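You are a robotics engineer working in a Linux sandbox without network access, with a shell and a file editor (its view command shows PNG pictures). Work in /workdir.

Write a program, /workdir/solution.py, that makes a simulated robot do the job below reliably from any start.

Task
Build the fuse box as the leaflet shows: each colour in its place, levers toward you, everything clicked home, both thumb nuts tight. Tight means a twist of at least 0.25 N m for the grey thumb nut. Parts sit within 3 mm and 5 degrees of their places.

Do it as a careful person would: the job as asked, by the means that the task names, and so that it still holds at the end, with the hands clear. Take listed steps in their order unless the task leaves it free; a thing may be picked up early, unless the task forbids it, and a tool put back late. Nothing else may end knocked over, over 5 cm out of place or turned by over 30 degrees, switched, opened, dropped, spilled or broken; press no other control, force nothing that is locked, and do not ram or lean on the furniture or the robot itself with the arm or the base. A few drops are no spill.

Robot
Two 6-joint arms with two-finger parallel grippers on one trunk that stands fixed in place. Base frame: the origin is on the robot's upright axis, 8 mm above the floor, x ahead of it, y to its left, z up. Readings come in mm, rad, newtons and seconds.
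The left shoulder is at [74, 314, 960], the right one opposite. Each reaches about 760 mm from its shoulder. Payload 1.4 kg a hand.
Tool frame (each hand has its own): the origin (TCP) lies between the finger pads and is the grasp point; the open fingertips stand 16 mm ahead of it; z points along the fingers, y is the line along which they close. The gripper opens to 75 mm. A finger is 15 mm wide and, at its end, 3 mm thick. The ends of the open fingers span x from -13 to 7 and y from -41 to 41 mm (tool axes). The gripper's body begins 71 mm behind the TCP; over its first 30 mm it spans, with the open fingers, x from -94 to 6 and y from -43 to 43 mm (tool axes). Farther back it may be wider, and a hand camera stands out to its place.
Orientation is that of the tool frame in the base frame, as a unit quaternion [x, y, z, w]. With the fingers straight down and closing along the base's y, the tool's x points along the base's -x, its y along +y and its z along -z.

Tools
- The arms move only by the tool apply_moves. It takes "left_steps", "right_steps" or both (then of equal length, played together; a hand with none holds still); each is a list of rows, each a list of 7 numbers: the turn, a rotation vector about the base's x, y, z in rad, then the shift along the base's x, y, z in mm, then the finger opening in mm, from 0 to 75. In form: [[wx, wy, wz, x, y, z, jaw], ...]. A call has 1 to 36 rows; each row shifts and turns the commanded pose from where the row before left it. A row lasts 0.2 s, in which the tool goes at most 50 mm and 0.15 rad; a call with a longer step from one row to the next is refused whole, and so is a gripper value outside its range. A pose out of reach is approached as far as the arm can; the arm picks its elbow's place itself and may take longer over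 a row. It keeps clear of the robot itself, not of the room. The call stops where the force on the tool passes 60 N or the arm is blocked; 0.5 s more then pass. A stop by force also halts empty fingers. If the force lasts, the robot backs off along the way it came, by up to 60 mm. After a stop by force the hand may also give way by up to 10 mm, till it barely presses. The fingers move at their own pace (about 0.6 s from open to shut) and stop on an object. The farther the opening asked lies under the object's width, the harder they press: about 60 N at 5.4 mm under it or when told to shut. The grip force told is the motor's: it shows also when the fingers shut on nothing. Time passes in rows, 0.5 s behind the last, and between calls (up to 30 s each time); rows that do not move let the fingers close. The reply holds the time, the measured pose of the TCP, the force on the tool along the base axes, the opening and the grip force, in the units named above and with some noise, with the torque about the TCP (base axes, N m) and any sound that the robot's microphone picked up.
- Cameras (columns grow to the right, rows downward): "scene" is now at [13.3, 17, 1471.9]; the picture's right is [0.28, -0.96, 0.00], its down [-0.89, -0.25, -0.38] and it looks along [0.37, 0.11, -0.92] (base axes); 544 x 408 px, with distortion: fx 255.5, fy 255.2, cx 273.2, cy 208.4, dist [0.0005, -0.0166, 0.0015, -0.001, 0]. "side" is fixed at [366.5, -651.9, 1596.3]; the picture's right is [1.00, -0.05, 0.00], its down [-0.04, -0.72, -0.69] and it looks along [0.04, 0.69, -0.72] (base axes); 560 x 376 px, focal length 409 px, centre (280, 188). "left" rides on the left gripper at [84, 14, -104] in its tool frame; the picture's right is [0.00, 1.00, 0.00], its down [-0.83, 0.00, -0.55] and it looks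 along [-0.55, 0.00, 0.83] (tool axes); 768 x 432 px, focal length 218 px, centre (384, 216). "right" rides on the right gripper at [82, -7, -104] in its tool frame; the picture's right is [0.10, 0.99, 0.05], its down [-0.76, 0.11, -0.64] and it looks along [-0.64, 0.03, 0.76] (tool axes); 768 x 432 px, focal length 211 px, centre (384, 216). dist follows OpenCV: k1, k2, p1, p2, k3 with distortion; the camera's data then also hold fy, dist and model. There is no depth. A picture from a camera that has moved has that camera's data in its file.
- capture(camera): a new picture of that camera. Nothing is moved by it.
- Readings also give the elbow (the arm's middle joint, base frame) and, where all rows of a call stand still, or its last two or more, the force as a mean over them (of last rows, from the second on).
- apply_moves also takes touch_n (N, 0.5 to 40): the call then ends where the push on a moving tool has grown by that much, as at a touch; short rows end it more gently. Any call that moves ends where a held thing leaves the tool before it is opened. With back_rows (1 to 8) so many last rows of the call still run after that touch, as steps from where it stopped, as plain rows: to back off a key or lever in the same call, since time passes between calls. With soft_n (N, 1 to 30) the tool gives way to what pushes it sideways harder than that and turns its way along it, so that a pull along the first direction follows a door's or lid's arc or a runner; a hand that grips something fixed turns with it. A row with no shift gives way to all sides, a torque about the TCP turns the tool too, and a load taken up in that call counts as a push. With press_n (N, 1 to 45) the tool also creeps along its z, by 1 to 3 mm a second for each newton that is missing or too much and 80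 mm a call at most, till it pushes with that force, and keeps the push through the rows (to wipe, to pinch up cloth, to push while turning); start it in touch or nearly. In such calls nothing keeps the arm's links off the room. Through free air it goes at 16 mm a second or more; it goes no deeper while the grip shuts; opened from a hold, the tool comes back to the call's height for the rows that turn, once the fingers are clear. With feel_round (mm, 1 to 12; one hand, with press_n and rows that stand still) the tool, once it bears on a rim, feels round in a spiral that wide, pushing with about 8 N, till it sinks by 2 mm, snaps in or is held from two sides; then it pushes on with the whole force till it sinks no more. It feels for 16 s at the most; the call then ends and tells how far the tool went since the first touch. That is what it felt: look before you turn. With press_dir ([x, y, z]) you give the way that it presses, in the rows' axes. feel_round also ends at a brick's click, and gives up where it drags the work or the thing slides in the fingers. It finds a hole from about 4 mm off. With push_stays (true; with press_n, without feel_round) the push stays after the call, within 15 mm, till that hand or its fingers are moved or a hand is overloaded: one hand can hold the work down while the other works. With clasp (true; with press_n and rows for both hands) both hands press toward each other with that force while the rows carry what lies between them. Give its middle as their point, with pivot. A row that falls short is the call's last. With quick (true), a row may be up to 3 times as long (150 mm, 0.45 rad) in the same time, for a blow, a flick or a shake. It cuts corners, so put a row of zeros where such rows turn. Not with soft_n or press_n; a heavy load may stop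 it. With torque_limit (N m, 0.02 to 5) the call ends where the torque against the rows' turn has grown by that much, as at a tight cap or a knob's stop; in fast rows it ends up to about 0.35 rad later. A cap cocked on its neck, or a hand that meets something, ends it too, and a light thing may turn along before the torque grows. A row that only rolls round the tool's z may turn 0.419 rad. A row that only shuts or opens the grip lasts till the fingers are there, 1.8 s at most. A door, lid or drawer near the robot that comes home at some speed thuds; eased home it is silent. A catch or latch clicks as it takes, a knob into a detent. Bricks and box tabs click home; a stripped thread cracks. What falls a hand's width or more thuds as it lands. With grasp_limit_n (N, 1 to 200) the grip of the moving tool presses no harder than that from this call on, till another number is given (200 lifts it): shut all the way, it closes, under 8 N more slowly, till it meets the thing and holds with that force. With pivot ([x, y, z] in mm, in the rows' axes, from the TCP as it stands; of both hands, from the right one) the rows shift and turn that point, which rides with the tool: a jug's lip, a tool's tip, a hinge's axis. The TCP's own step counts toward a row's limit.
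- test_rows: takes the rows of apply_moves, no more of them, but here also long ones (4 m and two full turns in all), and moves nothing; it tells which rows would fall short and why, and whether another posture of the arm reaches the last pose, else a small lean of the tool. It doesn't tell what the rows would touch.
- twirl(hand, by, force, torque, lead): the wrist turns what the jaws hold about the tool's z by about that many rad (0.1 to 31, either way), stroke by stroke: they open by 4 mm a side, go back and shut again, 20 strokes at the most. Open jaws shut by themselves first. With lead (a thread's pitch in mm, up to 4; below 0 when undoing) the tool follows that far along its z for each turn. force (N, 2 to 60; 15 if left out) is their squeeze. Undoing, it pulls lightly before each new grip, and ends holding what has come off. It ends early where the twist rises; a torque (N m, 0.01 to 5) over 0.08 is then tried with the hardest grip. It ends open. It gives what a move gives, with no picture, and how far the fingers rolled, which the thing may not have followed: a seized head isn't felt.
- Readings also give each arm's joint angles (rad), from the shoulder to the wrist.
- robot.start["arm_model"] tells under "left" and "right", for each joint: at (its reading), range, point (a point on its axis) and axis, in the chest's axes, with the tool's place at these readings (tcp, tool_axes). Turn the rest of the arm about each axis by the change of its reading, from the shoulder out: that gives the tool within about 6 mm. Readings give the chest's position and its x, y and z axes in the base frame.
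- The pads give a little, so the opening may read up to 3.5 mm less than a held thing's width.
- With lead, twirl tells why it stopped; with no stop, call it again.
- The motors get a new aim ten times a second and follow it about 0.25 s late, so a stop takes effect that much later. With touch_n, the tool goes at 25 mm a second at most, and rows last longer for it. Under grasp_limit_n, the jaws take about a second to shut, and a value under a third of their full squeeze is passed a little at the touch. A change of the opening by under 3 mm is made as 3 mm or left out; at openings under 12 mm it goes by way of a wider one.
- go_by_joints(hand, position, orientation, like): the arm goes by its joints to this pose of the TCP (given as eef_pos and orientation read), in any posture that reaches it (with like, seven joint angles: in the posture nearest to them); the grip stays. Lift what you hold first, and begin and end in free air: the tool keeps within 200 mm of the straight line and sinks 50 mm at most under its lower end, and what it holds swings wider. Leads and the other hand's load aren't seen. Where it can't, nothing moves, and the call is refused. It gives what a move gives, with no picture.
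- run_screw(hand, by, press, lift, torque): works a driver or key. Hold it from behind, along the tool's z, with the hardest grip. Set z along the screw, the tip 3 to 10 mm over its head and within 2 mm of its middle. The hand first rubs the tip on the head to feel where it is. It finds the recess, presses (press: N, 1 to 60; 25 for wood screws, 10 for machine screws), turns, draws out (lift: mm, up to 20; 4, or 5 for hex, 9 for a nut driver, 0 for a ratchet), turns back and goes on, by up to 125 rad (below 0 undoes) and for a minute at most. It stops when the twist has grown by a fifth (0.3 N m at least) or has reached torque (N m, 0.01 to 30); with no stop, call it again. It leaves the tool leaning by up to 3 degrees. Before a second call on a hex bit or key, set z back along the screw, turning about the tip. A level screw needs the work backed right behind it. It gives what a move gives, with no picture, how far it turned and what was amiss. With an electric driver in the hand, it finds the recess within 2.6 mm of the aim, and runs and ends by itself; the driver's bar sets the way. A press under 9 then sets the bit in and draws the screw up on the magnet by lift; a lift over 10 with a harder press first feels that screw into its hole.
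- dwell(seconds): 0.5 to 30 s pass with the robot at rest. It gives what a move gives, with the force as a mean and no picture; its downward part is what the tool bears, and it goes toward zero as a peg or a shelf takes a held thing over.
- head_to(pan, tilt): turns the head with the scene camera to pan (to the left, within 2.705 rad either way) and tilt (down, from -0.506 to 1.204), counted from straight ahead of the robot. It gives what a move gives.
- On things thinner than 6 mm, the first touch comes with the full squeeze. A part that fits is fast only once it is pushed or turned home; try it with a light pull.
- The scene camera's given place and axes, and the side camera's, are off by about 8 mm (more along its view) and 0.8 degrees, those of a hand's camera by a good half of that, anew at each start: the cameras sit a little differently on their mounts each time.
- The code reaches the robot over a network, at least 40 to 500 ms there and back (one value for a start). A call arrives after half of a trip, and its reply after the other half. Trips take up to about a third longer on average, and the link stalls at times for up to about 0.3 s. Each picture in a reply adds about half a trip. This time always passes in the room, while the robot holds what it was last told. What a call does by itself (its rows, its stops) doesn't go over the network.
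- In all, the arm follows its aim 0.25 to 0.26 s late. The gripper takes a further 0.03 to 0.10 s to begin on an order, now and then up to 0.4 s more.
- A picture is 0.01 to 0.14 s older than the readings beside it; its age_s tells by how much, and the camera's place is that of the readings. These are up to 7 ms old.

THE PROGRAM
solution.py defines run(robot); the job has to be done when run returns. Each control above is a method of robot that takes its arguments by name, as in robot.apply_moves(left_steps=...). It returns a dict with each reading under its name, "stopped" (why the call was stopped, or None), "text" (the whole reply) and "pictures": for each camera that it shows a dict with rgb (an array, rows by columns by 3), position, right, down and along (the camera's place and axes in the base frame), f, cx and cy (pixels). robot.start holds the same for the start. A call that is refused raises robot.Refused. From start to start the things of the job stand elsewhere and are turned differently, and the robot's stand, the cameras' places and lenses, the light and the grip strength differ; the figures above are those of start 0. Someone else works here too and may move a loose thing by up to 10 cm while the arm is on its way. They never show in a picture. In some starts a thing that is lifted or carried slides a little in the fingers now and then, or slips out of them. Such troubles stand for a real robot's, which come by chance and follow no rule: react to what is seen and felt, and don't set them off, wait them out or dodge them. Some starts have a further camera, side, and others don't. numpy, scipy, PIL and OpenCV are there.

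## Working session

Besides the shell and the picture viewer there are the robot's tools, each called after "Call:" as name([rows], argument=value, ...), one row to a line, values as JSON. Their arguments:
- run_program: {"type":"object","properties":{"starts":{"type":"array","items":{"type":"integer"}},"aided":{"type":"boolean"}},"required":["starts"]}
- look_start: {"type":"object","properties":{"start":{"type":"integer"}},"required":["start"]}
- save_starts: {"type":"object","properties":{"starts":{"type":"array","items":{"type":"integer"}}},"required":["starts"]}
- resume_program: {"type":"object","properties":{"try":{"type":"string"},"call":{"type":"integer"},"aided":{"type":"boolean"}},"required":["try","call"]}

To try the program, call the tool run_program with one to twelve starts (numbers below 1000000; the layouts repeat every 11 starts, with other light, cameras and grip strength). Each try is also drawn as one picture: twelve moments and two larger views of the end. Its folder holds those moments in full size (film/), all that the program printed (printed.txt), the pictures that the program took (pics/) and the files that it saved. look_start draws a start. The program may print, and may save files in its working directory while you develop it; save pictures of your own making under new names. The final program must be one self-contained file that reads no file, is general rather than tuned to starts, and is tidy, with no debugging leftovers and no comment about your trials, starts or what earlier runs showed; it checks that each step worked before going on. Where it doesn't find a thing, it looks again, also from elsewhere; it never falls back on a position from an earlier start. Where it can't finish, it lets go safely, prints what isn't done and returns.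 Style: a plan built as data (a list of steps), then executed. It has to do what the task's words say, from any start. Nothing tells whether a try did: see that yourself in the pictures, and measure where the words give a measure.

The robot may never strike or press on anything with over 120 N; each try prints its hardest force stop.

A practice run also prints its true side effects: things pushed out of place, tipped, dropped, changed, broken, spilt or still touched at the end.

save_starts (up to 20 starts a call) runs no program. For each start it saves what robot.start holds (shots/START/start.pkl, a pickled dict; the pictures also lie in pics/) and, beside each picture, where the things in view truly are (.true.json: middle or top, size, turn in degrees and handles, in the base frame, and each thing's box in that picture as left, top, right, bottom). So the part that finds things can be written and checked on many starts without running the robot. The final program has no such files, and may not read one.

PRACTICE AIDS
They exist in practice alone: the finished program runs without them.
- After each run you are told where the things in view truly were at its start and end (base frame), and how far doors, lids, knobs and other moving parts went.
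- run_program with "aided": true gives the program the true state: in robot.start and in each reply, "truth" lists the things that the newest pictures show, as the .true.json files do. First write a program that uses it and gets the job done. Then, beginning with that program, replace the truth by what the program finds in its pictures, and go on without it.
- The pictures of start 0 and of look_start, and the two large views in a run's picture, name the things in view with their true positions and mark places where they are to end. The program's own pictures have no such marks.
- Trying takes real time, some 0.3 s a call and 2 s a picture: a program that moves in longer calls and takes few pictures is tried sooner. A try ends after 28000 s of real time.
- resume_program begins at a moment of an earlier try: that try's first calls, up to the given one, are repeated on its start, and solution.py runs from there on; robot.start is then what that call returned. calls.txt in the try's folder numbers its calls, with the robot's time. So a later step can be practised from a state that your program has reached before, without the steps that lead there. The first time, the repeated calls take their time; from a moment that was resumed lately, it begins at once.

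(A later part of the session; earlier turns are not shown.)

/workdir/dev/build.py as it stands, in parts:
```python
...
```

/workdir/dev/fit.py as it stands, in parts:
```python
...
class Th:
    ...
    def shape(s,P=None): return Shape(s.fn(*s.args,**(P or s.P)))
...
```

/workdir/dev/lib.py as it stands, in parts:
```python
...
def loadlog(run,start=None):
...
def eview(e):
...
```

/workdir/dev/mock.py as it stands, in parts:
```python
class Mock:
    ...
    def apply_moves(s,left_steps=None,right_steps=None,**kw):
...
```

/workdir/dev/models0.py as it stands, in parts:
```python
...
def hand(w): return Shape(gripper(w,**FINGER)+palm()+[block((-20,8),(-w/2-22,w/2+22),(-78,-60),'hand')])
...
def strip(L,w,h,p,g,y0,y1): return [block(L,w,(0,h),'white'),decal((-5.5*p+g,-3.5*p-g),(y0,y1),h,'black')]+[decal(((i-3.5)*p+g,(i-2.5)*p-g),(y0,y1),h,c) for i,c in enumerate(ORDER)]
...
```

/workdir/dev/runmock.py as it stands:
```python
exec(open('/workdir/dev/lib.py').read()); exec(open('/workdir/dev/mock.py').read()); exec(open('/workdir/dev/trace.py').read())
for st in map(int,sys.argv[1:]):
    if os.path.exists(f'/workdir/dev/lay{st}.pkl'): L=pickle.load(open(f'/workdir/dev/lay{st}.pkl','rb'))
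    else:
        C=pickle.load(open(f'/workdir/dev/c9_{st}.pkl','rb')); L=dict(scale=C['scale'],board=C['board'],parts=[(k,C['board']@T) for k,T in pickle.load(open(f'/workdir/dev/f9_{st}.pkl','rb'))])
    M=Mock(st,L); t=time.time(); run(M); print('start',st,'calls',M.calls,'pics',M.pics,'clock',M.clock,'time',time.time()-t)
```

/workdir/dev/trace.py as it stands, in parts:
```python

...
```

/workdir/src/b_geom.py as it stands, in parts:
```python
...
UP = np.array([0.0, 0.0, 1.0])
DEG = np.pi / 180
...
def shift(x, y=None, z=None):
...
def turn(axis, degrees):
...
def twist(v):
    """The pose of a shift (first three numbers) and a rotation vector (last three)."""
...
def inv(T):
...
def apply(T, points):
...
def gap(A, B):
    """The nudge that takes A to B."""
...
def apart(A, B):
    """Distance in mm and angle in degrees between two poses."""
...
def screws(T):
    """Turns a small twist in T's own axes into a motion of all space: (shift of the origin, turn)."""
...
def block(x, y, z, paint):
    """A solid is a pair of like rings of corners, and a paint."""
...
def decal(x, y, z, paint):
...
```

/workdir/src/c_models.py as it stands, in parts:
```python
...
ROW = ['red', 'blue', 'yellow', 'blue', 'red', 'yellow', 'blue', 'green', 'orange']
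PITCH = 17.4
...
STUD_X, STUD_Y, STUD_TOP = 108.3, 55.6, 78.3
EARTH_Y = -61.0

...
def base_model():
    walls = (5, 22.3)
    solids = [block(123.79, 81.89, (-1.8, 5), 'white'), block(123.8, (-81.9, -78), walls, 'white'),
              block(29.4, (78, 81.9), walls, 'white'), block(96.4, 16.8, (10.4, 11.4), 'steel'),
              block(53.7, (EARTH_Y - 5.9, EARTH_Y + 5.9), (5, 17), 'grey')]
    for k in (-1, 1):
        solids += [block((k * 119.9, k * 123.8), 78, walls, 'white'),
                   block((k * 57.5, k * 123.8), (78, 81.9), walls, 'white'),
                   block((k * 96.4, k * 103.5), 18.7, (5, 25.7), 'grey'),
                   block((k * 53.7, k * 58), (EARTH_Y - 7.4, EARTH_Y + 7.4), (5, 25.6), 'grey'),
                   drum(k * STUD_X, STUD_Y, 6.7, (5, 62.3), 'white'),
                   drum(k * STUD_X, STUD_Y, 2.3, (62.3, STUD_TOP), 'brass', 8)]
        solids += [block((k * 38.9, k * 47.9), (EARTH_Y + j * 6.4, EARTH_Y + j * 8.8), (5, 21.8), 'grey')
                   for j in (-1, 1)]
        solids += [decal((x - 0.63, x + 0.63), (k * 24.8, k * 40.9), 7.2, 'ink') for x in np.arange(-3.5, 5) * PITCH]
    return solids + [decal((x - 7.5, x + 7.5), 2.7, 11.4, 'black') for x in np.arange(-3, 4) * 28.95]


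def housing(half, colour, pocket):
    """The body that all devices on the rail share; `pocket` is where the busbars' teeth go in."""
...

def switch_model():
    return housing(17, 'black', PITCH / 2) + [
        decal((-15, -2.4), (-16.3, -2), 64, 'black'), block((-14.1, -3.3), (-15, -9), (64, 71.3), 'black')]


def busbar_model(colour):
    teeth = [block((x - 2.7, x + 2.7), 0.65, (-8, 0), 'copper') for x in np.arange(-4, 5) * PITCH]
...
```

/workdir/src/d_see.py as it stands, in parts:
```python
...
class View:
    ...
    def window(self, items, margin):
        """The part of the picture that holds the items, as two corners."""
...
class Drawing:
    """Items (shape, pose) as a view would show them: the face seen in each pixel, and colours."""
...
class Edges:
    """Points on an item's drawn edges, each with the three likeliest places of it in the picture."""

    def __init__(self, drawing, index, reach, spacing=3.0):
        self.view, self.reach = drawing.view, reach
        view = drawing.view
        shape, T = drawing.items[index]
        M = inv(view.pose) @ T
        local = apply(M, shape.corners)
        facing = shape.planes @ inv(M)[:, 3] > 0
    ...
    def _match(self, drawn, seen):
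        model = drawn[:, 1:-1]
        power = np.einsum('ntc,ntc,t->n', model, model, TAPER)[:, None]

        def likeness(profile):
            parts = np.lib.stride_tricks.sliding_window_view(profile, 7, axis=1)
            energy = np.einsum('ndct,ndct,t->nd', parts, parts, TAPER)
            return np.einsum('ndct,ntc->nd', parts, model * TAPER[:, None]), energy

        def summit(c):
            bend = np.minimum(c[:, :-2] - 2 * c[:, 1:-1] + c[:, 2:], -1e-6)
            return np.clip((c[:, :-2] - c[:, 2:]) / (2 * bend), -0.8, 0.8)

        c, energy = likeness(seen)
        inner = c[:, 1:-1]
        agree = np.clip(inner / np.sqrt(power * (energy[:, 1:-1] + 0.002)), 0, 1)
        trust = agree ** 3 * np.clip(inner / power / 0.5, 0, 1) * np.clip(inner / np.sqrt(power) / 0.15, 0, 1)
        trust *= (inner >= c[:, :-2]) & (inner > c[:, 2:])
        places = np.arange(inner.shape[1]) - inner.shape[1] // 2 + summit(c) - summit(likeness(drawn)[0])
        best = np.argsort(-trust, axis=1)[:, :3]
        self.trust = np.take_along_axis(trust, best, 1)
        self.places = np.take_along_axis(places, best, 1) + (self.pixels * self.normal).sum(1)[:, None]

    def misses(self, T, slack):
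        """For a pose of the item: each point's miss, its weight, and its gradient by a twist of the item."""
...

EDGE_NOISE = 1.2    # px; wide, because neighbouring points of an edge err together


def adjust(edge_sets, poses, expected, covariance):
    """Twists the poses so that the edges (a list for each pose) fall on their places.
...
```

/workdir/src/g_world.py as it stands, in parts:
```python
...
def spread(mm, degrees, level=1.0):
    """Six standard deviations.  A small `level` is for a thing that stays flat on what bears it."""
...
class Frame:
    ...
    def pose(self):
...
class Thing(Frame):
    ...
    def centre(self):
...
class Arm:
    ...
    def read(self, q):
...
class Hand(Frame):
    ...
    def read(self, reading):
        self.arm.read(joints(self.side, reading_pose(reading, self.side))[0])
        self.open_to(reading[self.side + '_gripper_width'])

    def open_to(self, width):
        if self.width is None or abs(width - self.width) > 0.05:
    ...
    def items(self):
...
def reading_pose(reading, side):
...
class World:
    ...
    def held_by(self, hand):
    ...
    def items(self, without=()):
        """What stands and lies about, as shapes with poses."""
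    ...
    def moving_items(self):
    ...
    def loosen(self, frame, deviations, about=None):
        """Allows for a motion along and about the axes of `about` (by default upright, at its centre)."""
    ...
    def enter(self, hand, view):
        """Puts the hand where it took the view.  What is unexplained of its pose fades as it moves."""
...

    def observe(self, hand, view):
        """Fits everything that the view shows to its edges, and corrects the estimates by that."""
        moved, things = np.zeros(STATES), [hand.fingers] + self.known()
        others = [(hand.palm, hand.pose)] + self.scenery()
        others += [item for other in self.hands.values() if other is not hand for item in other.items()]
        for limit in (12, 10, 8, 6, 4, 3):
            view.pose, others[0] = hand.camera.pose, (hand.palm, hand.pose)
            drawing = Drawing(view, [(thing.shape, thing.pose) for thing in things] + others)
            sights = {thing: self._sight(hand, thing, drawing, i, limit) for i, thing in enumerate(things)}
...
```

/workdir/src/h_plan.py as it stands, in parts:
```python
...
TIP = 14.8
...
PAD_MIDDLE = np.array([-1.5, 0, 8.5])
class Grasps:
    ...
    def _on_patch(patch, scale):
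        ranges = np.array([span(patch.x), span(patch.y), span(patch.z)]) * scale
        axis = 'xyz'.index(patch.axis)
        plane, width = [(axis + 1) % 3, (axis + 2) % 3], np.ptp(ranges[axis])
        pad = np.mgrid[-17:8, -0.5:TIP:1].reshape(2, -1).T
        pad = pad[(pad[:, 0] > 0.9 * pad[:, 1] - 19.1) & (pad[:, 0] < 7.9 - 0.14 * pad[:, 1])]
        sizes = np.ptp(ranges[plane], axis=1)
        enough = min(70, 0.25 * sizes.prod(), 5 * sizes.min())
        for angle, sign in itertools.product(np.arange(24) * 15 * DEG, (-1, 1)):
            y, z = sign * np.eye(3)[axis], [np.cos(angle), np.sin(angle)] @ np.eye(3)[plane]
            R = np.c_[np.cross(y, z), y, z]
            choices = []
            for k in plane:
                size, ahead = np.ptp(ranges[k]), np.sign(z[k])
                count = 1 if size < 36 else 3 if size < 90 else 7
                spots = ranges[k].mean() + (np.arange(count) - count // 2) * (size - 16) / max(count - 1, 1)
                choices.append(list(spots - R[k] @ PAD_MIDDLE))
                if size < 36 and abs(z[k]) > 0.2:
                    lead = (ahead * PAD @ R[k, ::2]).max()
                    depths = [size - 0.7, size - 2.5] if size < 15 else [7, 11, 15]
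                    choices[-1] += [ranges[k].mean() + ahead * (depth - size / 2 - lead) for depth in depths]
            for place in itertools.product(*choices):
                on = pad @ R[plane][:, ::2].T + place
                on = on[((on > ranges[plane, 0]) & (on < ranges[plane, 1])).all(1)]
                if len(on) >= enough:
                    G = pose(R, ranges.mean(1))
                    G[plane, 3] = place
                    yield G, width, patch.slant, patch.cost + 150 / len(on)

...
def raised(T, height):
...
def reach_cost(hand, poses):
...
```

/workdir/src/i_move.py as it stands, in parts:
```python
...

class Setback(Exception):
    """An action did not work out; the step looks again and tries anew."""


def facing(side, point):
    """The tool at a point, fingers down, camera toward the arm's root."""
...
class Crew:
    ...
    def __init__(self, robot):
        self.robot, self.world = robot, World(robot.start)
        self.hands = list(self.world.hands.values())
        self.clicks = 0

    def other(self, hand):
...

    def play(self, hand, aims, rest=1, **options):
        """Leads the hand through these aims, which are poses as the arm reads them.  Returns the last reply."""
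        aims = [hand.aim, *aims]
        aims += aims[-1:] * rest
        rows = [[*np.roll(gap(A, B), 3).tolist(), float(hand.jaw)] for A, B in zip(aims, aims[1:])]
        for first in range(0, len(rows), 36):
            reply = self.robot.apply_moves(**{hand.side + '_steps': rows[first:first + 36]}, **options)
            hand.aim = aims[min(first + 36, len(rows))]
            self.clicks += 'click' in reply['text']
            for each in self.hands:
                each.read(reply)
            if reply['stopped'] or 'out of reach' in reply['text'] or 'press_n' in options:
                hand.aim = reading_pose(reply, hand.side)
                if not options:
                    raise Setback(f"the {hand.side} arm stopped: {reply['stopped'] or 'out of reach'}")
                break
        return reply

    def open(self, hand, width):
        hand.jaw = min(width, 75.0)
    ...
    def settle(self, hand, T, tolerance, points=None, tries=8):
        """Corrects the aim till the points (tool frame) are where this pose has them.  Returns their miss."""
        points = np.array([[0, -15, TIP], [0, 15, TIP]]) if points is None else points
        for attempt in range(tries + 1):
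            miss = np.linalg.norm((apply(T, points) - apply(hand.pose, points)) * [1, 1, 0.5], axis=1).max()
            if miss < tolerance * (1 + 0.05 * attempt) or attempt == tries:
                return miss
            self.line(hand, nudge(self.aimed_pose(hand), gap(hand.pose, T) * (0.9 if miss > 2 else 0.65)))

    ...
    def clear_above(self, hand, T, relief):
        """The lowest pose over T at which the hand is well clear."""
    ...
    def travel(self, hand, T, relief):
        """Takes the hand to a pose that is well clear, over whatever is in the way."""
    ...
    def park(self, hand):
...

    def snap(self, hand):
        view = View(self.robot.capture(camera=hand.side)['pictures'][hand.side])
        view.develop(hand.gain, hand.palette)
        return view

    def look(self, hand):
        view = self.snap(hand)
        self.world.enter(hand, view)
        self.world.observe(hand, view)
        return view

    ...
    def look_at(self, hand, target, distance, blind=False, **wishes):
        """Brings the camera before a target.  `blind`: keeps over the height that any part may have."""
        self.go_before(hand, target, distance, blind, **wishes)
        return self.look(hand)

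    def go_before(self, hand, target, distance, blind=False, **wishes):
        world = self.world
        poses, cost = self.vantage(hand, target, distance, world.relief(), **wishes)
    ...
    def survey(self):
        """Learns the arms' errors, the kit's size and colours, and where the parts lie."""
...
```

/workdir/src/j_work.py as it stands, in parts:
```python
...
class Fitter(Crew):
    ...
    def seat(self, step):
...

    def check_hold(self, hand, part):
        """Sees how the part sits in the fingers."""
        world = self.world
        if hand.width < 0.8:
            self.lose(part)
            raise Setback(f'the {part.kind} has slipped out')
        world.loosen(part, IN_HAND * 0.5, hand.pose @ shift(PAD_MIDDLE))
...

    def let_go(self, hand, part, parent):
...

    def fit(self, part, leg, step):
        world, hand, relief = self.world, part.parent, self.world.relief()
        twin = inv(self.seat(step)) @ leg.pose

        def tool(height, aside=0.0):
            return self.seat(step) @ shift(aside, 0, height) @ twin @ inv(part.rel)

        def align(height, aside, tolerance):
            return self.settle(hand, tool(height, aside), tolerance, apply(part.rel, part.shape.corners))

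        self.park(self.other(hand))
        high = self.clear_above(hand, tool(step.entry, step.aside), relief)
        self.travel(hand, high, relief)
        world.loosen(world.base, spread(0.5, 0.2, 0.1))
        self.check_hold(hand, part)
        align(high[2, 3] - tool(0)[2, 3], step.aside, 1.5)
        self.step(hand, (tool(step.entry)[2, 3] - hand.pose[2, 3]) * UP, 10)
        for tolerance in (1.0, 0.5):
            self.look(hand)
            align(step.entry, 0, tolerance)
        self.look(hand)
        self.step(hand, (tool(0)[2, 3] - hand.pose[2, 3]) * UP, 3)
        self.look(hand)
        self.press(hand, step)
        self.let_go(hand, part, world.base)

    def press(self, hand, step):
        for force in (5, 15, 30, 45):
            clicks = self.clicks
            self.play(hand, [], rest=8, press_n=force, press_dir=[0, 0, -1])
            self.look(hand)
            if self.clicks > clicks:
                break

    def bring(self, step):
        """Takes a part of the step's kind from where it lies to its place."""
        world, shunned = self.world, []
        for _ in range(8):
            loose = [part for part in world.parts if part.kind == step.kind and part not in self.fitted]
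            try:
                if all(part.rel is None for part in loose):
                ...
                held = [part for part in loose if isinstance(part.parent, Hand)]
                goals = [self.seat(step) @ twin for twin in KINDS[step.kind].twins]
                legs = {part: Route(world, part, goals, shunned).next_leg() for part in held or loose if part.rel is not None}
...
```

View /workdir/v/a.png

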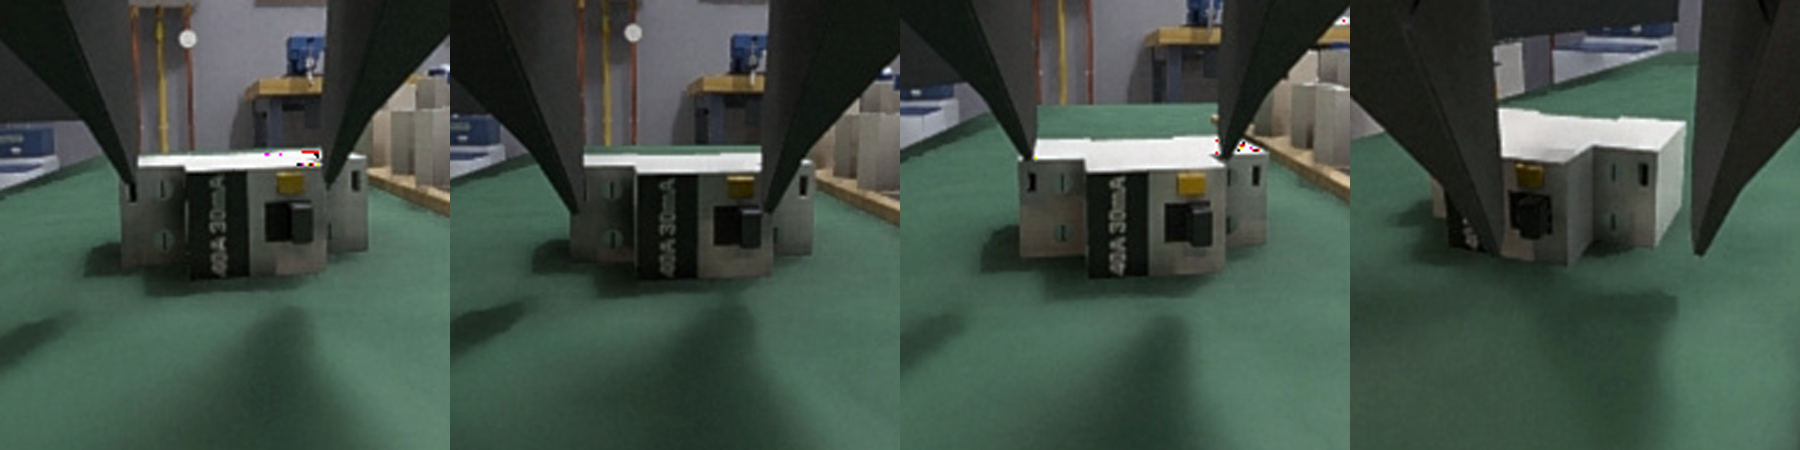

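```bash
cd /workdir && cat > /tmp/ed.py <<'E'
import re
def sub(f,a,b,n=1):
    p=f'/workdir/src/{f}.py' if '/' not in f else f; s=open(p).read(); assert s.count(a)>=1,(f,a); assert n!=1 or s.count(a)==1,(f,a,s.count(a)); open(p,'w').write(s.replace(a,b))
def fn(f,name,new):
    """replaces a def (method or function) by name; new='' deletes it"""
    p=f'/workdir/src/{f}.py' if '/' not in f else f; L=open(p).read().split('\n')
    i=[k for k,l in enumerate(L) if re.match(r'\s*(def|class) '+name+r'\b',l)]; assert len(i)==1,(name,i); i=i[0]
    ind=len(L[i])-len(L[i].lstrip()); j=i+1
    while j<len(L) and (not L[j].strip() or len(L[j])-len(L[j].lstrip())>ind): j+=1
    if new:
        while not L[j-1].strip(): j-=1
    open(p,'w').write('\n'.join(L[:i]+(new.strip('\n').split('\n') if new else [])+L[j:]))
E
cp /tmp/ed.py dev/ed.py; git init -q 2>/dev/null; printf 'runs\nshots\nv\npics\n*.pkl\nstart0\n' > .gitignore; git add -A >/dev/null 2>&1; git -c user.name=a -c user.email=a@b commit -qm first 2>&1 | tail -1
cat > /tmp/e.py <<'E'
exec(open('/workdir/dev/ed.py').read())
fn('c_models','switch_model','''
def switch_model():
    return housing(17, 'black', PITCH / 2) + [
        decal(6.3, (-16.3, -2), 64, 'black'), block(5.4, (-15, -9), (64, 71.3), 'black'),
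        block((9.4, 15.2), (-15, -6.5), (64, 66), 'yellow')]
''')
sub('c_models','EARTH_Y = -61.0','EARTH_Y = -60.7')
sub('c_models',"(EARTH_Y - 5.9, EARTH_Y + 5.9), (5, 17)","(EARTH_Y - 5.9, EARTH_Y + 5.9), (5, 15.8)")
sub('d_see','''        best = np.argsort(-trust, axis=1)[:, :3]
''','''        best = np.argsort(-trust, axis=1)[:, :max(3, self.reach // 4)]
''')
sub('d_see','each with the three likeliest places','each with the few likeliest places')
sub('d_see','''

EDGE_NOISE''','''
    def likeliest(self, T, ways):
        """The twist that fits best, out of those made of up to one step along each of the ways (columns)."""
        rates = (self.misses(T, 1)[2] @ ways).astype(np.float32)
        off = (self.places - (self.pixels * self.normal).sum(1)[:, None]).astype(np.float32)
        some = slice(None, None, len(off) // 250 + 1)
        grid = np.arange(-self.reach - 4, self.reach + 4, 0.5)[:, None, None]
        chance = np.random.default_rng(0)
        steps = chance.uniform(-1, 1, (6000, ways.shape[1])) * chance.uniform(0.3, 1, (6000, 1))
        for slack, size in ((2, 0.08), (1.4, 0.04), (1, 0.02), (0.8, 0)):
            table = (self.trust[some] * np.exp(-0.5 * ((off[some] - grid) / slack) ** 2)).max(2)
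            at = np.clip(2 * (steps @ rates[some].T - grid.min()) + 0.5, 0, len(grid) - 1).astype(int)
            best = steps[np.argsort(-np.take_along_axis(table, at, 0).sum(1))[:20]]
            steps = np.vstack([best, np.repeat(best, 40, 0) + chance.normal(size=(800, ways.shape[1])) * size])
        return ways @ best[0]


EDGE_NOISE''')
sub('g_world','''    def observe(self, hand, view):''','''    def catch_up(self, hand, view, thing):
        """Follows a thing that has slid, on what bears it or between the fingers.  Tells whether it has."""
        others = [item for item in self.items() + self.moving_items() if item[0] is not thing.shape]
        if isinstance(thing.parent, Hand):
            about, steps = thing.parent.pose @ shift(PAD_MIDDLE), np.array([10, 0, 10, 0, 25 * DEG, 0])
        else:
            about, steps = shift(thing.centre), np.array([16, 16, 0, 0, 0, 14 / thing.shape.radius])

        def edges(T, reach):
            item = thing.shape, T
            return Edges(Drawing(view, [item] + others, view.window([item], 8)), 0, reach)

        def fitted(T, rounds):
            for size, reach in rounds:
                found = edges(T, reach)
                if len(found.points) < 20:
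                    return T, 0.0
                T = T @ twist(found.likeliest(T, (screws(inv(T) @ about) * steps * size)[:, steps > 0]))
            A = screws(inv(T) @ about) * spread(1.2, 1.2)
            return T, adjust([[edges(T, 3)]], [T], np.zeros(6), A @ A.T)[2][0]

        (near, stayed), (far, slid) = fitted(thing.pose, [(0.12, 4)]), fitted(thing.pose, [(1, 28), (0.3, 10)])
        if slid < max(1.15 * stayed + 0.02, 0.22) or max(apart(near, far)) < 1.5:
            return False
        thing.rel = inv(thing.parent.pose) @ far
        self.loosen(thing, steps * 0.15, about)
        return True

    def observe(self, hand, view):''')
fn('g_world','read','x') if 0 else None
sub('g_world','''        self.open_to(reading[self.side + '_gripper_width'])
''','''        self.open_to(reading[self.side + '_gripper_width'])
        self.force = np.array(reading.get(self.side + '_mean force', reading[self.side + '_wrist_force']))
''')
fn('i_move','play','''
    def play(self, hand, aims, rest=1, **options):
        """Leads the hand through these aims, which are poses as the arm reads them.  Returns the last reply."""
        aims = [hand.aim, *aims]
        aims += aims[-1:] * rest
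        rows = [[*np.roll(gap(A, B), 3).tolist(), float(hand.jaw)] for A, B in zip(aims, aims[1:])]
        for first in range(0, len(rows), 36):
            reply = self.robot.apply_moves(**{hand.side + '_steps': rows[first:first + 36]}, **options)
            hand.aim = aims[min(first + 36, len(rows))]
            self.snaps += any(word in reply['text'].partition('heard')[2] for word in ('snap', 'click'))
            for each in self.hands:
                each.read(reply)
            if reply['stopped'] or 'out of reach' in reply['text']:
                hand.aim = reading_pose(reply, hand.side)
                if not options:
                    raise Setback(f"the {hand.side} arm stopped: {reply['stopped'] or 'out of reach'}")
                break
        return reply
''')
sub('i_move','self.clicks = 0','self.snaps = 0')
fn('i_move','look','''
    def look(self, hand, *things):
        """Takes a picture and corrects the estimates by it.  The things named may have slid."""
        view = self.snap(hand)
        self.world.enter(hand, view)
        for thing in things:
            self.world.catch_up(hand, view, thing)
        self.world.observe(hand, view)
        return view
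''')
sub('i_move',"or attempt == tries:","or attempt == tries or hand.force[2] > TOUCH:")
sub('i_move',"class Setback","TOUCH = 5.5     # N; an upward force over this is more than the joints' friction\n\n\nclass Setback")
sub('i_move','def snap(','def photo('); sub('i_move','self.snap(hand)','self.photo(hand)',2)
E
python3 /tmp/e.py; cat > /tmp/t.py <<'E'
L=loadlog(10); D={e['n']:e for e in L}
F=ck(10,4,226); W=F.world; h=W.hands['left']; part=W.held_by(h)
print(fmt(W.base.rel))
for n in (228,231,233,237):
    h.read(D[n-1]['r']); v=eview(D[n]); W.enter(h,v); t=time.time()
    print(W.catch_up(h,v,W.base),W.catch_up(h,v,part),round(time.time()-t,2)); W.observe(h,v); print(fmt(W.base.rel),W.base.support,part.support,fmt(inv(W.base.pose)@part.pose))
E
./q "$(cat /tmp/t.py)"
```

```text
bash: line 129: git: command not found
[0.3, 1.1, 0.6] [-0.2, -0.1, -0.0]
True False 0.27
[6.9, 6.4, 0.6] [-0.2, -0.1, 2.6] 0.5116233808810504 0.34407709906562867 [-57.0, -3.9, 22.5] [-0.1, -0.2, -2.4]
False False 0.25
[6.9, 6.4, 0.6] [-0.2, -0.1, 2.6] 0.5185957591114243 0.3247944844310125 [-54.5, -1.7, 14.2] [-0.3, -0.1, -1.3]
False False 0.25
[6.9, 6.4, 0.6] [-0.2, -0.1, 2.6] 0.4960699361805922 0.34401102390530325 [-55.1, -1.8, 13.5] [-0.6, -0.1, -1.2]
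False False 0.24
[7.0, 6.4, 0.5] [-0.2, -0.1, 2.6] 0.526827125394657 0.33294682494476 [-58.3, 0.8, 14.2] [0.2, 0.4, -0.5]
```

```bash
cd /workdir && rm -f .gitignore; mkdir -p bak && cp -r src bak/src_01 && cat > /tmp/e.py <<'E'
exec(open('/workdir/dev/ed.py').read())
fn('j_work','fit','''
    def fit(self, part, leg, step):
        world, hand, relief = self.world, part.parent, self.world.relief()
        twin = inv(self.seat(step)) @ raised(leg.pose, -step.release)

        def tool(height, aside=0.0):
            return self.seat(step) @ shift(aside, 0, height) @ twin @ inv(part.rel)

        def align(height, aside, tolerance):
            return self.settle(hand, tool(height, aside), tolerance, apply(part.rel, part.shape.corners))

        self.park(self.other(hand))
        high = self.clear_above(hand, tool(step.entry, step.aside), relief)
        self.travel(hand, high, relief)
        world.loosen(world.base, spread(0.5, 0.2, 0.1))
        self.check_hold(hand, part, world.base)
        align(high[2, 3] - tool(0)[2, 3], step.aside, 1.5)
        self.step(hand, (tool(step.entry)[2, 3] - hand.pose[2, 3]) * UP, 10)
        for tolerance in (1.0, 0.6):
            self.look(hand)
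            align(step.entry, 0, tolerance)
        self.look(hand)
        snaps = self.snaps
        self.step(hand, (tool(step.release)[2, 3] - hand.pose[2, 3]) * UP, 3)
        self.look(hand)
        if not step.release:
            self.press(hand, step.force)
        self.let_go(hand, part, world.base)
        for point in step.pushes:
            if self.snaps == snaps:
                self.push_home(part, step, point)

    def push_home(self, part, step, point):
        """Pushes on a point of a part with shut fingertips."""
        world, relief = self.world, self.world.relief()

        def tip():
            return apply(self.seat(step), np.array(point) * world.scale)

        turns = np.array([turn('x', side) @ turn('y', -pitch) @ turn('z', roll) @ shift(0, 0, -TIP) for side in (-20, 0, 20)
                          for pitch in range(0, 51, 5) for roll in range(-90, 91, 15)])
        ways = []
        for hand in self.hands:
            poses = facing(hand.side, tip()) @ turns
            above = raised(poses, part.centre[2] - apply(self.seat(step), part.shape.middle)[2] + 5)
            cost = reach_cost(hand, poses) + relief.cost(above, 0) + 8 * (1 + poses[:, 2, 2]) + abs(poses[:, 2, 1])
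            ways.append((cost.min(), hand, poses[np.argmin(cost)]))
        _, hand, T = min(ways, key=lambda way: way[0])
        T = shift(-tip()) @ T
        self.park(self.other(hand))
        self.open(hand, 0)
        high = self.clear_above(hand, shift(tip()) @ T, relief)
        height = high[2, 3] - T[2, 3] - tip()[2]
        self.travel(hand, high, relief)
        self.look(hand, world.base)
        self.settle(hand, shift(tip() + (height - 5) * UP) @ T, 1.0, [[0, 0, TIP]])
        self.step(hand, (5 - height) * UP, 4)
        self.look(hand)
        self.press(hand, step.force)
        self.step(hand, 25 * UP)
        world.loosen(part, spread(2, 2))
        self.look(hand, world.base)
''')
fn('j_work','press','''
    def press(self, hand, force):
        """Pushes down ever harder, till something snaps home or the force is reached, and eases off."""
        snaps = self.snaps
        for _ in range(14):
            if self.snaps > snaps or hand.force[2] > force - 1.5:
                break
            self.step(hand, -np.clip(0.7 * (force - hand.force[2]), 1, 4) * UP, 2.5, rest=2)
        self.ease(hand)

    def ease(self, hand):
        for _ in range(5):
            if hand.force[2] > 3:
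                self.step(hand, 0.55 * hand.force[2] * UP, 6, rest=2)
''')
sub('j_work','def check_hold(self, hand, part):','def check_hold(self, hand, part, *things):')
sub('j_work','''PAD_MIDDLE))
        self.look(hand)''','''PAD_MIDDLE))
        self.look(hand, part, *things)''')
sub('j_work',"goals = [self.seat(step) @ twin for","goals = [raised(self.seat(step), step.release) @ twin for")
sub('j_work','''        self.look(hand)
        if not part.seen:''','''        self.look(hand, part)
        if not part.seen:''')
sub('j_work','''10)
        self.look(hand)

    def lay''','''10)
        self.look(hand, self.world.base, part)

    def lay''')
E
python3 /tmp/e.py; cat > src/k_job.py <<'E'


# --------------------------------------------------------------------------------------------
# The job
# --------------------------------------------------------------------------------------------

@dataclass(frozen=True)
class Step:
    kind: str
    place: tuple            # in the box
    entry: float            # the height over its place at which the part is lined up
    aside: float = 0.0      # how far to the right it stays until then, to pass its neighbour
    release: float = 0.0    # the height at which it is let go, if the fingers cannot follow it down
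    force: float = 44.0     # the hardest push, in N
    pushes: tuple = ()      # points on it where fingertips can push it home


PLAN = [
    Step('grommet', (-43.5, 80, 6.1), 18, release=7, pushes=((0, 0, 16.2),)),
    Step('grommet', (43.5, 80, 6.1), 18, release=7, pushes=((0, 0, 16.2),)),
    Step('earth bar', (0, EARTH_Y, 15.8), 12, pushes=((0, 0, 15),)),
    Step('switch', (-4.5 * PITCH, 0, 6.2), 8, 4),
    *[Step(colour, ((slot - 3) * PITCH, 0, 6.2), 22 if colour == 'orange' else 8, 4) for slot, colour in enumerate(ROW)],
    Step('blue busbar', (0, 39.1, 48.8), 10, pushes=((0, 0, 10.5),)),
    Step('brown busbar', (0, -39.1, 48.8), 10, pushes=((0, 0, 10.5),)),
    Step('cover', (0, 0, 22.3), 19, force=10, pushes=((0, -28, 42.9), (0, 30, 42.9))),
    Step('strip', (0, -46.6, 65.2), 5, pushes=((0, -3, 9.8),)),
    Step('nut', (-STUD_X, STUD_Y, 65.2), 15, force=6),
    Step('nut', (STUD_X, STUD_Y, 65.2), 15, force=6),
]


def run(robot):
    fitter = Fitter(robot)
    fitter.survey()
    for step in PLAN:
        fitter.bring(step)
E
cat > exp/e1.py <<'E'
def experiment(F):
    for step in PLAN[:3]+PLAN[4:7]+PLAN[15:]:
        s=F.snaps; print(step.kind, F.bring(step), F.snaps-s)
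        if any(F.world.held_by(h) for h in F.hands): break
E
python3 dev/build.py e1; OMP_NUM_THREADS=1 timeout 500 python3 dev/runmock.py 4 2>&1 | grep -v -E '^\[0\] (red|blue|yellow|green) |off' | cut -c1-150
```

```text
107513
[0] grommet pick c9.1 left at[0, 0, -2] yx z[0.0, 0.5, 0.9] sl0 lean30
[0] grommet fit c4.4
[0] grommet pick c10.1 right at[0, 0, -2] yx z[0.0, 0.5, 0.9] sl0 lean31
[0] grommet fit c5.9
[0] earth bar pick c2.1 right at[0, 0, 10] yy z[0.3, 0.0, -1.0] sl0 lean15
[0] earth bar fit c0.4
[0] switch pick c17.6 left at[15, -38, 21] yz z[-0.9, 0.5, 0.0] sl0 lean30
[0] switch lay c11.5 [318.0, -206.0]
[0] switch pick c4.6 right at[9, 0, 61] yy z[-0.9, 0.0, -0.5] sl0 lean30
[0] switch fit c4.4
[0] orange pick c10.1 left at[0, 0, 57] yy z[-0.9, 0.0, -0.5] sl0 lean30
[0] orange lay c8.4 [350.0, -220.0]
[0] orange pick c1.6 right at[0, 0, 52] yy z[-0.3, 0.0, -1.0] sl0 lean15
[0] orange fit c0.4
[0] brown busbar pick c10.2 left at[-69, 0, 10] yy z[0.5, 0.0, -0.9] sl10 lean30
[0] brown busbar fit c3.4
[0] cover pick c23.7 right at[113, -13, 54] yx z[0.0, -0.9, -0.5] sl0 lean60
[0] cover lay c16.2 [490.0, 280.0]
[0] cover pick c7.0 left at[113, -30, 53] yx z[0.0, 0.7, -0.7] sl0 lean45
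[0] cover fit c1.7
[0] strip pick c1.8 right at[0, 0, 5] yy z[-0.3, 0.0, -1.0] sl0 lean15
[0] strip fit c0.8
[0] nut pick c2.7 left at[0, 0, 11] yy z[-0.5, 0.0, -0.9] sl0 lean29
[0] nut fit c0.6
[0] nut pick c4.8 left at[0, 0, 17] yy z[0.7, 0.0, -0.7] sl0 lean43
[0] nut fit c1.7
start 4 calls 726 pics 256 clock 1308.9999999999998 time 115.15496921539307
```

Call:
run_program(starts=[4,9], aided=true)

```text
start 4: the program ran to its end; ended at 1088 s after 578 calls; force stops 0; side effects: none; picture: runs/011_start4/film.png
truly, at the start (base frame, mm): cable grommet middle [471.0, -320.0, 762.0], turned 45.0 degrees; cable grommet middle [336.0, -155.0, 753.0], turned -12.0 degrees; brown comb busbar middle [644.0, 41.0, 767.0], turned -82.0 degrees; blue comb busbar middle [693.0, 48.0, 767.0], turned -82.0 degrees; fuse box cover middle [655.0, -222.0, 782.0], turned 104.0 degrees; green earth bar middle [483.0, -197.0, 761.0], turned 83.0 degrees; residual current switch middle [647.0, 361.0, 770.0], turned 117.0 degrees; twenty amp breaker middle [536.0, 300.0, 788.0], turned 72.0 degrees; sixteen amp breaker middle [436.0, 228.0, 788.0], turned -65.0 degrees; ten amp breaker middle [538.0, 208.0, 787.0], turned -85.0 degrees; sixteen amp breaker middle [439.0, 174.0, 788.0], turned 111.0 degrees; twenty amp breaker middle [397.0, 378.0, 788.0], turned -17.0 degrees; ten amp breaker middle [412.0, 291.0, 787.0], turned 138.0 degrees; sixteen amp breaker middle [556.0, 242.0, 788.0], turned 88.0 degrees; two amp breaker middle [508.0, 347.0, 787.0], turned -92.0 degrees; night rate contactor middle [534.0, 417.0, 762.0], turned 150.0 degrees
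truly, at the end (base frame, mm): cable grommet middle [361.0, -211.0, 753.0], turned -172.0 degrees; cable grommet middle [574.0, 89.0, 767.0], turned -83.0 degrees; brown comb busbar middle [644.0, 41.0, 767.0], turned -82.0 degrees; blue comb busbar middle [693.0, 48.0, 767.0], turned -82.0 degrees; fuse box cover middle [513.0, 39.0, 807.0], turned -83.0 degrees; green earth bar middle [454.0, 29.0, 780.0], turned 98.0 degrees; residual current switch middle [647.0, 361.0, 770.0], turned 107.0 degrees; twenty amp breaker middle [536.0, 301.0, 788.0], turned 72.0 degrees; sixteen amp breaker middle [436.0, 229.0, 788.0], turned -65.0 degrees; ten amp breaker middle [538.0, 208.0, 787.0], turned -85.0 degrees; sixteen amp breaker middle [509.0, 71.0, 797.0], turned -82.0 degrees; twenty amp breaker middle [507.0, 88.0, 798.0], turned -82.0 degrees; ten amp breaker middle [511.0, 54.0, 797.0], turned -82.0 degrees; sixteen amp breaker middle [557.0, 243.0, 788.0], turned 88.0 degrees; two amp breaker middle [508.0, 347.0, 787.0], turned -92.0 degrees; night rate contactor middle [534.0, 418.0, 762.0], turned 147.0 degrees
missing ['earth bar'] scale 0.984
[42] grommet pick c6.3 left at[0, 0, 18] yx z[0.0, -0.5, -0.9] sl0 lean30
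[61] grommet lay c15.0 [330.0, 0.0]
[68] grommet pick c6.2 left at[0, 0, 18] yx z[0.0, -0.5, -0.9] sl0 lean29
[82] grommet fit c0.9
   off [-0.1, -0.3, 9.7] [0.6, 0.2, -0.2] sup 0.13 base [-0.1, 0.2, 0.1] [-0.1, -0.0, -0.0]
grommet True 0
[128] grommet pick c6.4 right at[0, 0, 18] yx z[0.0, 0.5, -0.9] sl0 lean29
[146] grommet lay c13.2 [350.0, -220.0]
[153] grommet pick c6.5 right at[0, 0, 18] yx z[0.0, 0.5, -0.9] sl0 lean28
[164] grommet lay c13.2 [350.0, -220.0]
[171] grommet pick c6.5 right at[0, 0, 18] yx z[0.0, -0.5, -0.9] sl0 lean29
[182] grommet lay c13.3 [350.0, -220.0]
[189] grommet pick c6.6 right at[0, 0, 18] yx z[0.0, -0.5, -0.9] sl0 lean29
[199] grommet lay c13.3 [350.0, -220.0]
grommet False 0
[225] earth bar pick c1.7 right at[0, 0, 9] yy z[0.3, 0.0, -1.0] sl0 lean16
[238] earth bar fit c0.4
   off [-1.1, -0.3, 1.4] [0.0, -0.3, 0.1] sup 0.30 base [0.5, 0.2, 0.1] [-0.1, 0.0, 0.0]
earth bar True 1
[258] red pick c1.7 left at[0, 0, 52] yy z[0.3, 0.0, -1.0] sl0 lean15
[270] red fit c0.6
   off [-0.1, -0.1, -0.4] [0.1, 0.3, -0.0] sup 0.42 base [0.5, 0.2, 0.1] [-0.2, -0.0, 0.0]
red True 1
[289] blue pick c10.4 left at[0, 0, 52] yy z[-0.3, 0.0, -1.0] sl0 lean15
[301] blue lay c9.3 [310.0, 0.0]
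[308] blue pick c3.2 right at[6, 0, 52] yy z[-0.3, 0.0, -1.0] sl0 lean15
[320] blue fit c1.6
   off [-1.6, 0.5, 0.5] [0.1, 1.4, -0.3] sup 0.55 base [-7.3, 0.5, 0.2] [-0.2, 0.0, 0.2]
blue True 1
[350] yellow pick c10.2 left at[0, 0, 52] yy z[-0.3, 0.0, -1.0] sl0 lean15
[364] yellow lay c9.1 [310.0, 0.0]
[371] yellow pick c2.7 right at[6, 0, 52] yy z[-0.3, 0.0, -1.0] sl0 lean15
[383] yellow fit c1.2
   off [-3.4, 0.7, 0.5] [0.4, 2.2, 0.2] sup 0.45 base [-8.4, 0.4, 0.3] [-0.2, 0.0, 0.1]
yellow True 1
[422] cover pick c24.0 right at[113, 4, 53] yx z[0.0, -0.7, -0.7] sl0 lean45
[436] cover hand_over c19.0 left at[-113, -12, 51] yx z[0.0, 0.3, -1.0] sl0 lean44
[459] cover fit c0.3
   off [-0.1, 0.7, 0.6] [-1.1, -0.2, -0.2] sup 0.39 base [-9.7, 0.6, 0.3] [-0.2, 0.0, 0.5]
cover True 0
[510] strip pick c4.7 right at[0, 0, 13] yy z[-0.3, 0.0, -1.0] sl0 lean15
[525] strip fit c0.9
   off [-1.1, 1.0, 1.6] [-0.1, -0.9, -0.8] sup 0.55 base [-13.6, 1.3, 0.3] [-0.2, 0.0, 0.0]
strip True 1
nut False 0
nut False 0
calls 579 cpu 92

start 9: the program ran to its end; ended at 783 s after 528 calls; force stops 0; side effects: none; picture: runs/011_start9/film.png
truly, at the start (base frame, mm): cable grommet middle [460.0, -110.0, 749.0], turned -40.0 degrees; cable grommet middle [460.0, -175.0, 749.0], turned -36.0 degrees; brown comb busbar middle [634.0, 210.0, 744.0], turned -74.0 degrees; blue comb busbar middle [690.0, 208.0, 735.0], turned -81.0 degrees; fuse box cover middle [634.0, -35.0, 769.0], turned 101.0 degrees; green earth bar middle [457.0, -30.0, 748.0], turned 102.0 degrees; residual current switch middle [567.0, 587.0, 757.0], turned 179.0 degrees; twenty amp breaker middle [502.0, 445.0, 775.0], turned -78.0 degrees; sixteen amp breaker middle [387.0, 358.0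, 775.0], turned -87.0 degrees; ten amp breaker middle [485.0, 486.0, 774.0], turned -97.0 degrees; sixteen amp breaker middle [494.0, 383.0, 775.0], turned -56.0 degrees; twenty amp breaker middle [372.0, 482.0, 775.0], turned -81.0 degrees; ten amp breaker middle [392.0, 423.0, 774.0], turned 78.0 degrees; sixteen amp breaker middle [365.0, 512.0, 775.0], turned -82.0 degrees; two amp breaker middle [359.0, 571.0, 774.0], turned 113.0 degrees; night rate contactor middle [463.0, 537.0, 773.0], turned 104.0 degrees
truly, at the end (base frame, mm): cable grommet middle [587.0, 185.0, 746.0], turned 11.0 degrees; cable grommet middle [547.0, 267.0, 756.0], turned 99.0 degrees; brown comb busbar middle [634.0, 210.0, 744.0], turned -74.0 degrees; blue comb busbar middle [690.0, 208.0, 735.0], turned -81.0 degrees; fuse box cover middle [479.0, 213.0, 794.0], turned -80.0 degrees; green earth bar middle [420.0, 201.0, 767.0], turned 101.0 degrees; residual current switch middle [567.0, 587.0, 757.0], turned -179.0 degrees; twenty amp breaker middle [469.0, 262.0, 784.0], turned -79.0 degrees; sixteen amp breaker middle [472.0, 245.0, 784.0], turned -79.0 degrees; ten amp breaker middle [475.0, 228.0, 783.0], turned -80.0 degrees; sixteen amp breaker middle [495.0, 383.0, 775.0], turned -56.0 degrees; twenty amp breaker middle [372.0, 482.0, 775.0], turned -81.0 degrees; ten amp breaker middle [392.0, 423.0, 774.0], turned 78.0 degrees; sixteen amp breaker middle [366.0, 512.0, 775.0], turned -82.0 degrees; two amp breaker middle [359.0, 571.0, 774.0], turned 113.0 degrees; night rate contactor middle [463.0, 537.0, 773.0], turned 104.0 degrees
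at[0, 0, 7] yy z[0.0, 0.0, -1.0] sl0 lean1
[55] grommet lay c7.2 [350.0, 0.0]
[61] grommet pick c1.0 left at[0, 0, 8] yy z[-0.3, 0.0, -1.0] sl0 lean15
[74] grommet fit c0.3
   off [3.4, -1.2, 7.6] [-5.7, -0.9, 0.2] sup 0.36 base [0.4, 0.1, 0.1] [-0.1, 0.0, -0.1]
grommet True 0
[117] grommet pick c8.1 right at[0, 0, 7] yy z[0.0, 0.0, -1.0] sl0 lean2
[130] grommet lay c7.4 [350.0, 0.0]
[137] grommet pick c1.2 left at[0, 0, 8] yy z[-0.3, 0.0, -1.0] sl0 lean15
[151] grommet fit c0.5
   off [-6.6, 8.4, 14.5] [-0.4, -0.3, -0.1] sup 0.10 base [0.6, 0.5, 0.2] [-0.2, -0.0, -0.1]
grommet True 0
[190] earth bar pick c1.8 left at[0, 0, 9] yy z[0.3, 0.0, -1.0] sl0 lean15
[200] earth bar fit c0.2
   off [0.2, -0.5, 0.6] [-0.2, -0.5, -0.2] sup 0.31 base [1.0, 0.3, 0.2] [-0.1, -0.0, -0.2]
earth bar True 1
[220] red pick c1.2 left at[0, 0, 52] yy z[0.0, 0.0, -1.0] sl0 lean0
[233] red fit c0.1
   off [0.3, 0.1, 0.1] [0.1, 0.0, 0.1] sup 0.35 base [1.2, 0.2, 0.2] [-0.1, 0.0, -0.1]
red True 1
[251] blue pick c1.9 left at[6, 0, 52] yy z[-0.3, 0.0, -1.0] sl0 lean15
[261] blue fit c0.5
   off [0.1, 0.4, 0.3] [-0.0, -0.2, 0.1] sup 0.53 base [1.1, 0.3, 0.1] [-0.2, 0.1, -0.2]
blue True 1
[276] yellow pick c2.4 left at[6, 0, 52] yy z[-0.3, 0.0, -1.0] sl0 lean15
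[287] yellow fit c0.5
   off [-0.9, -0.0, 0.3] [0.1, 0.4, -0.3] sup 0.54 base [1.1, 0.7, 0.1] [-0.2, 0.1, -0.3]
yellow True 1
[309] cover pick c16.3 right at[-111, -12, 52] yx z[0.0, -0.7, -0.7] sl0 lean45
[325] cover lay c11.3 [350.0, -220.0]
[333] cover pick c4.8 left at[111, -12, 50] yx z[0.0, 0.3, -1.0] sl0 lean15
[350] cover fit c0.3
   off [-0.4, 0.9, -0.1] [-0.8, -0.5, 0.4] sup 0.50 base [1.1, 0.5, 0.2] [-0.2, 0.0, -0.4]
cover True 0
[392] strip pick c9.4 right at[0, 0, 7] yy z[0.0, 0.0, -1.0] sl0 lean1
[406] strip lay c8.1 [330.0, -20.0]
[413] strip pick c2.0 left at[0, 0, 10] yy z[0.0, 0.0, -1.0] sl0 lean0
[428] strip lay c8.4 [310.0, 0.0]
[436] strip pick c2.0 left at[0, 0, 10] yy z[0.0, 0.0, -1.0] sl0 lean0
[447] strip fit c0.1
   off [-1.3, 1.8, 0.1] [0.5, 0.1, -0.1] sup 0.47 base [1.1, 0.3, 0.3] [-0.2, 0.0, -0.5]
strip True 1
[467] nut pick c2.3 left at[0, 0, 11] yy z[0.5, 0.0, -0.9] sl0 lean27
[482] nut fit c0.5
   off [0.4, 0.2, 6.7] [1.2, -1.2, -0.6] sup 0.52 base [0.9, 0.2, 0.3] [-0.2, 0.1, -0.5]
nut True 0
[501] nut pick c5.5 left at[0, 0, 11] yy z[0.7, 0.0, -0.7] sl0 lean45
[512] nut fit c1.2
   off [1.2, -0.2, 7.4] [0.6, -0.4, 0.1] sup 0.45 base [0.4, 1.0, 0.3] [-0.2, 0.1, -0.4]
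nut True 0
calls 529 cpu 84
```

```bash
cd /workdir && ./q "
L=loadlog(11,9); calls(L,75,100,'zz'); moves(L,'grommet',4)
show(L,[e['n'] for e in L if e['name']=='capture' and 75<e['n']<118][:8],win=(264,90,504,250),s=2,cols=4)" | cut -c1-150
```

```text
75 cap l  | grommet [-43.8, 78.1, 33.7] [-0.9, 0.2, -179.6] 62 0.34 base 0.54
76 l 2 [-0.0, -0.9, -1.2]  -> [546.3, 270.0, 793.3] F [2, 0, 0] w 10.3 
77 l 2 [-0.0, 0.0, -7.8]  -> [547.0, 269.7, 786.0] F [0, 0, 1] w 10.3 
78 cap l  | grommet [-42.7, 77.8, 24.4] [-0.7, 0.4, -179.8] 63 0.35 base 0.52
79 cap l  | grommet [-42.7, 77.7, 24.4] [-0.8, 0.4, -179.7] 63 0.36 base 0.54
80 l 2 [0.1, -0.2, -0.3]  -> [547.4, 268.7, 785.5] F [-4, -1, 0] w 10.3 
81 l 2 [-0.1, 0.7, -0.1]  -> [546.3, 269.5, 784.8] F [2, 0, -1] w 10.3 
82 l 2 [0.6, 0.2, 0.4]  -> [546.4, 270.4, 784.1] F [5, 0, 0] w 10.3 
83 l 2 [0.5, -0.4, 0.8]  -> [547.8, 269.5, 785.9] F [-6, 0, 0] w 10.3 
84 l 2 [-0.4, 0.2, -0.3]  -> [547.8, 269.4, 786.1] F [-4, 0, 0] w 10.3 
85 l 2 [-0.4, 0.2, -0.5]  -> [546.9, 269.4, 785.3] F [-8, 0, 0] w 10.3 
86 cap l  | grommet [-41.7, 77.5, 23.9] [-0.1, 0.0, -180.0] 63 0.37 base 0.52
87 l 5 [-0.0, 0.0, -11.0]  -> [546.7, 269.6, 775.8] F [0, 0, 2] w 10.3 
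88 cap l  | grommet [-42.0, 77.4, 14.2] [-0.1, 0.1, -179.9] 69 0.40 base 0.48
89 l 2 [0.0, 0.0, 0.0]  -> [546.8, 269.8, 775.9] F [1, 0, 1] w 19.4 
90 l 4 [0.0, -0.0, 26.9]  -> [546.2, 269.2, 800.6] F [-6, 0, 0] w 19.4 
91 cap l  base 0.55
92 l 2 [0.0, 0.0, 0.0]  -> [546.3, 270.2, 801.5] F [-1, 0, -1] w 0.0 
93 l 25 [-0.7, -2.5, 1.3]  -> [545.5, 266.2, 801.8] F [3, 0, -1] w 0.0 
94 cap l  base 0.51
95 l 2 [0.2, 2.7, -3.8]  -> [546.4, 269.2, 799.8] F [-5, 0, 0] w 0.0 
96 l 2 [-0.4, -0.1, -1.5]  -> [546.0, 269.1, 798.4] F [1, -1, 0] w 0.0 
97 l 5 [-0.0, -0.0, -15.0]  -> [546.5, 269.0, 783.4] F [0, 0, 1] w 0.0 
98 cap l  base 0.53
99 l 4 [-0.0, -0.0, -4.0]  -> [546.3, 269.0, 781.3] F [4, 0, 5] w 0.0 
100 l 4 [-0.0, -0.0, -4.0]  -> [546.2, 268.0, 780.4] F [5, 1, 9] w 0.0 
3 [460.0, -110.0, 749.0] -40.0 0 [741.0, 757.0]
3 [460.0, -175.0, 749.0] -36.0 0 [741.0, 757.0]
54 [460.0, -174.0, 757.0] -37.0 1 [749.0, 765.0]
56 [351.0, -3.0, 746.0] 130.0 1 [737.0, 754.0]
60 [351.0, -4.0, 740.0] 132.0 0 [732.0, 749.0]
75 [546.0, 270.0, 785.0] 101.0 1 [777.0, 794.0]
78 [546.0, 269.0, 776.0] 101.0 0 [767.0, 784.0]
88 [546.0, 268.0, 766.0] 101.0 0 [757.0, 774.0]
91 [546.0, 269.0, 756.0] 101.0 0 [748.0, 765.0]
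129 [462.0, -109.0, 755.0] -41.0 3 [746.0, 763.0]
152 [562.0, 187.0, 785.0] 101.0 0 [777.0, 793.0]
154 [562.0, 187.0, 777.0] 101.0 0 [768.0, 785.0]
160 [562.0, 187.0, 773.0] 101.0 0 [765.0, 782.0]
163 [585.0, 186.0, 746.0] 11.0 90 [741.0, 752.0]
```

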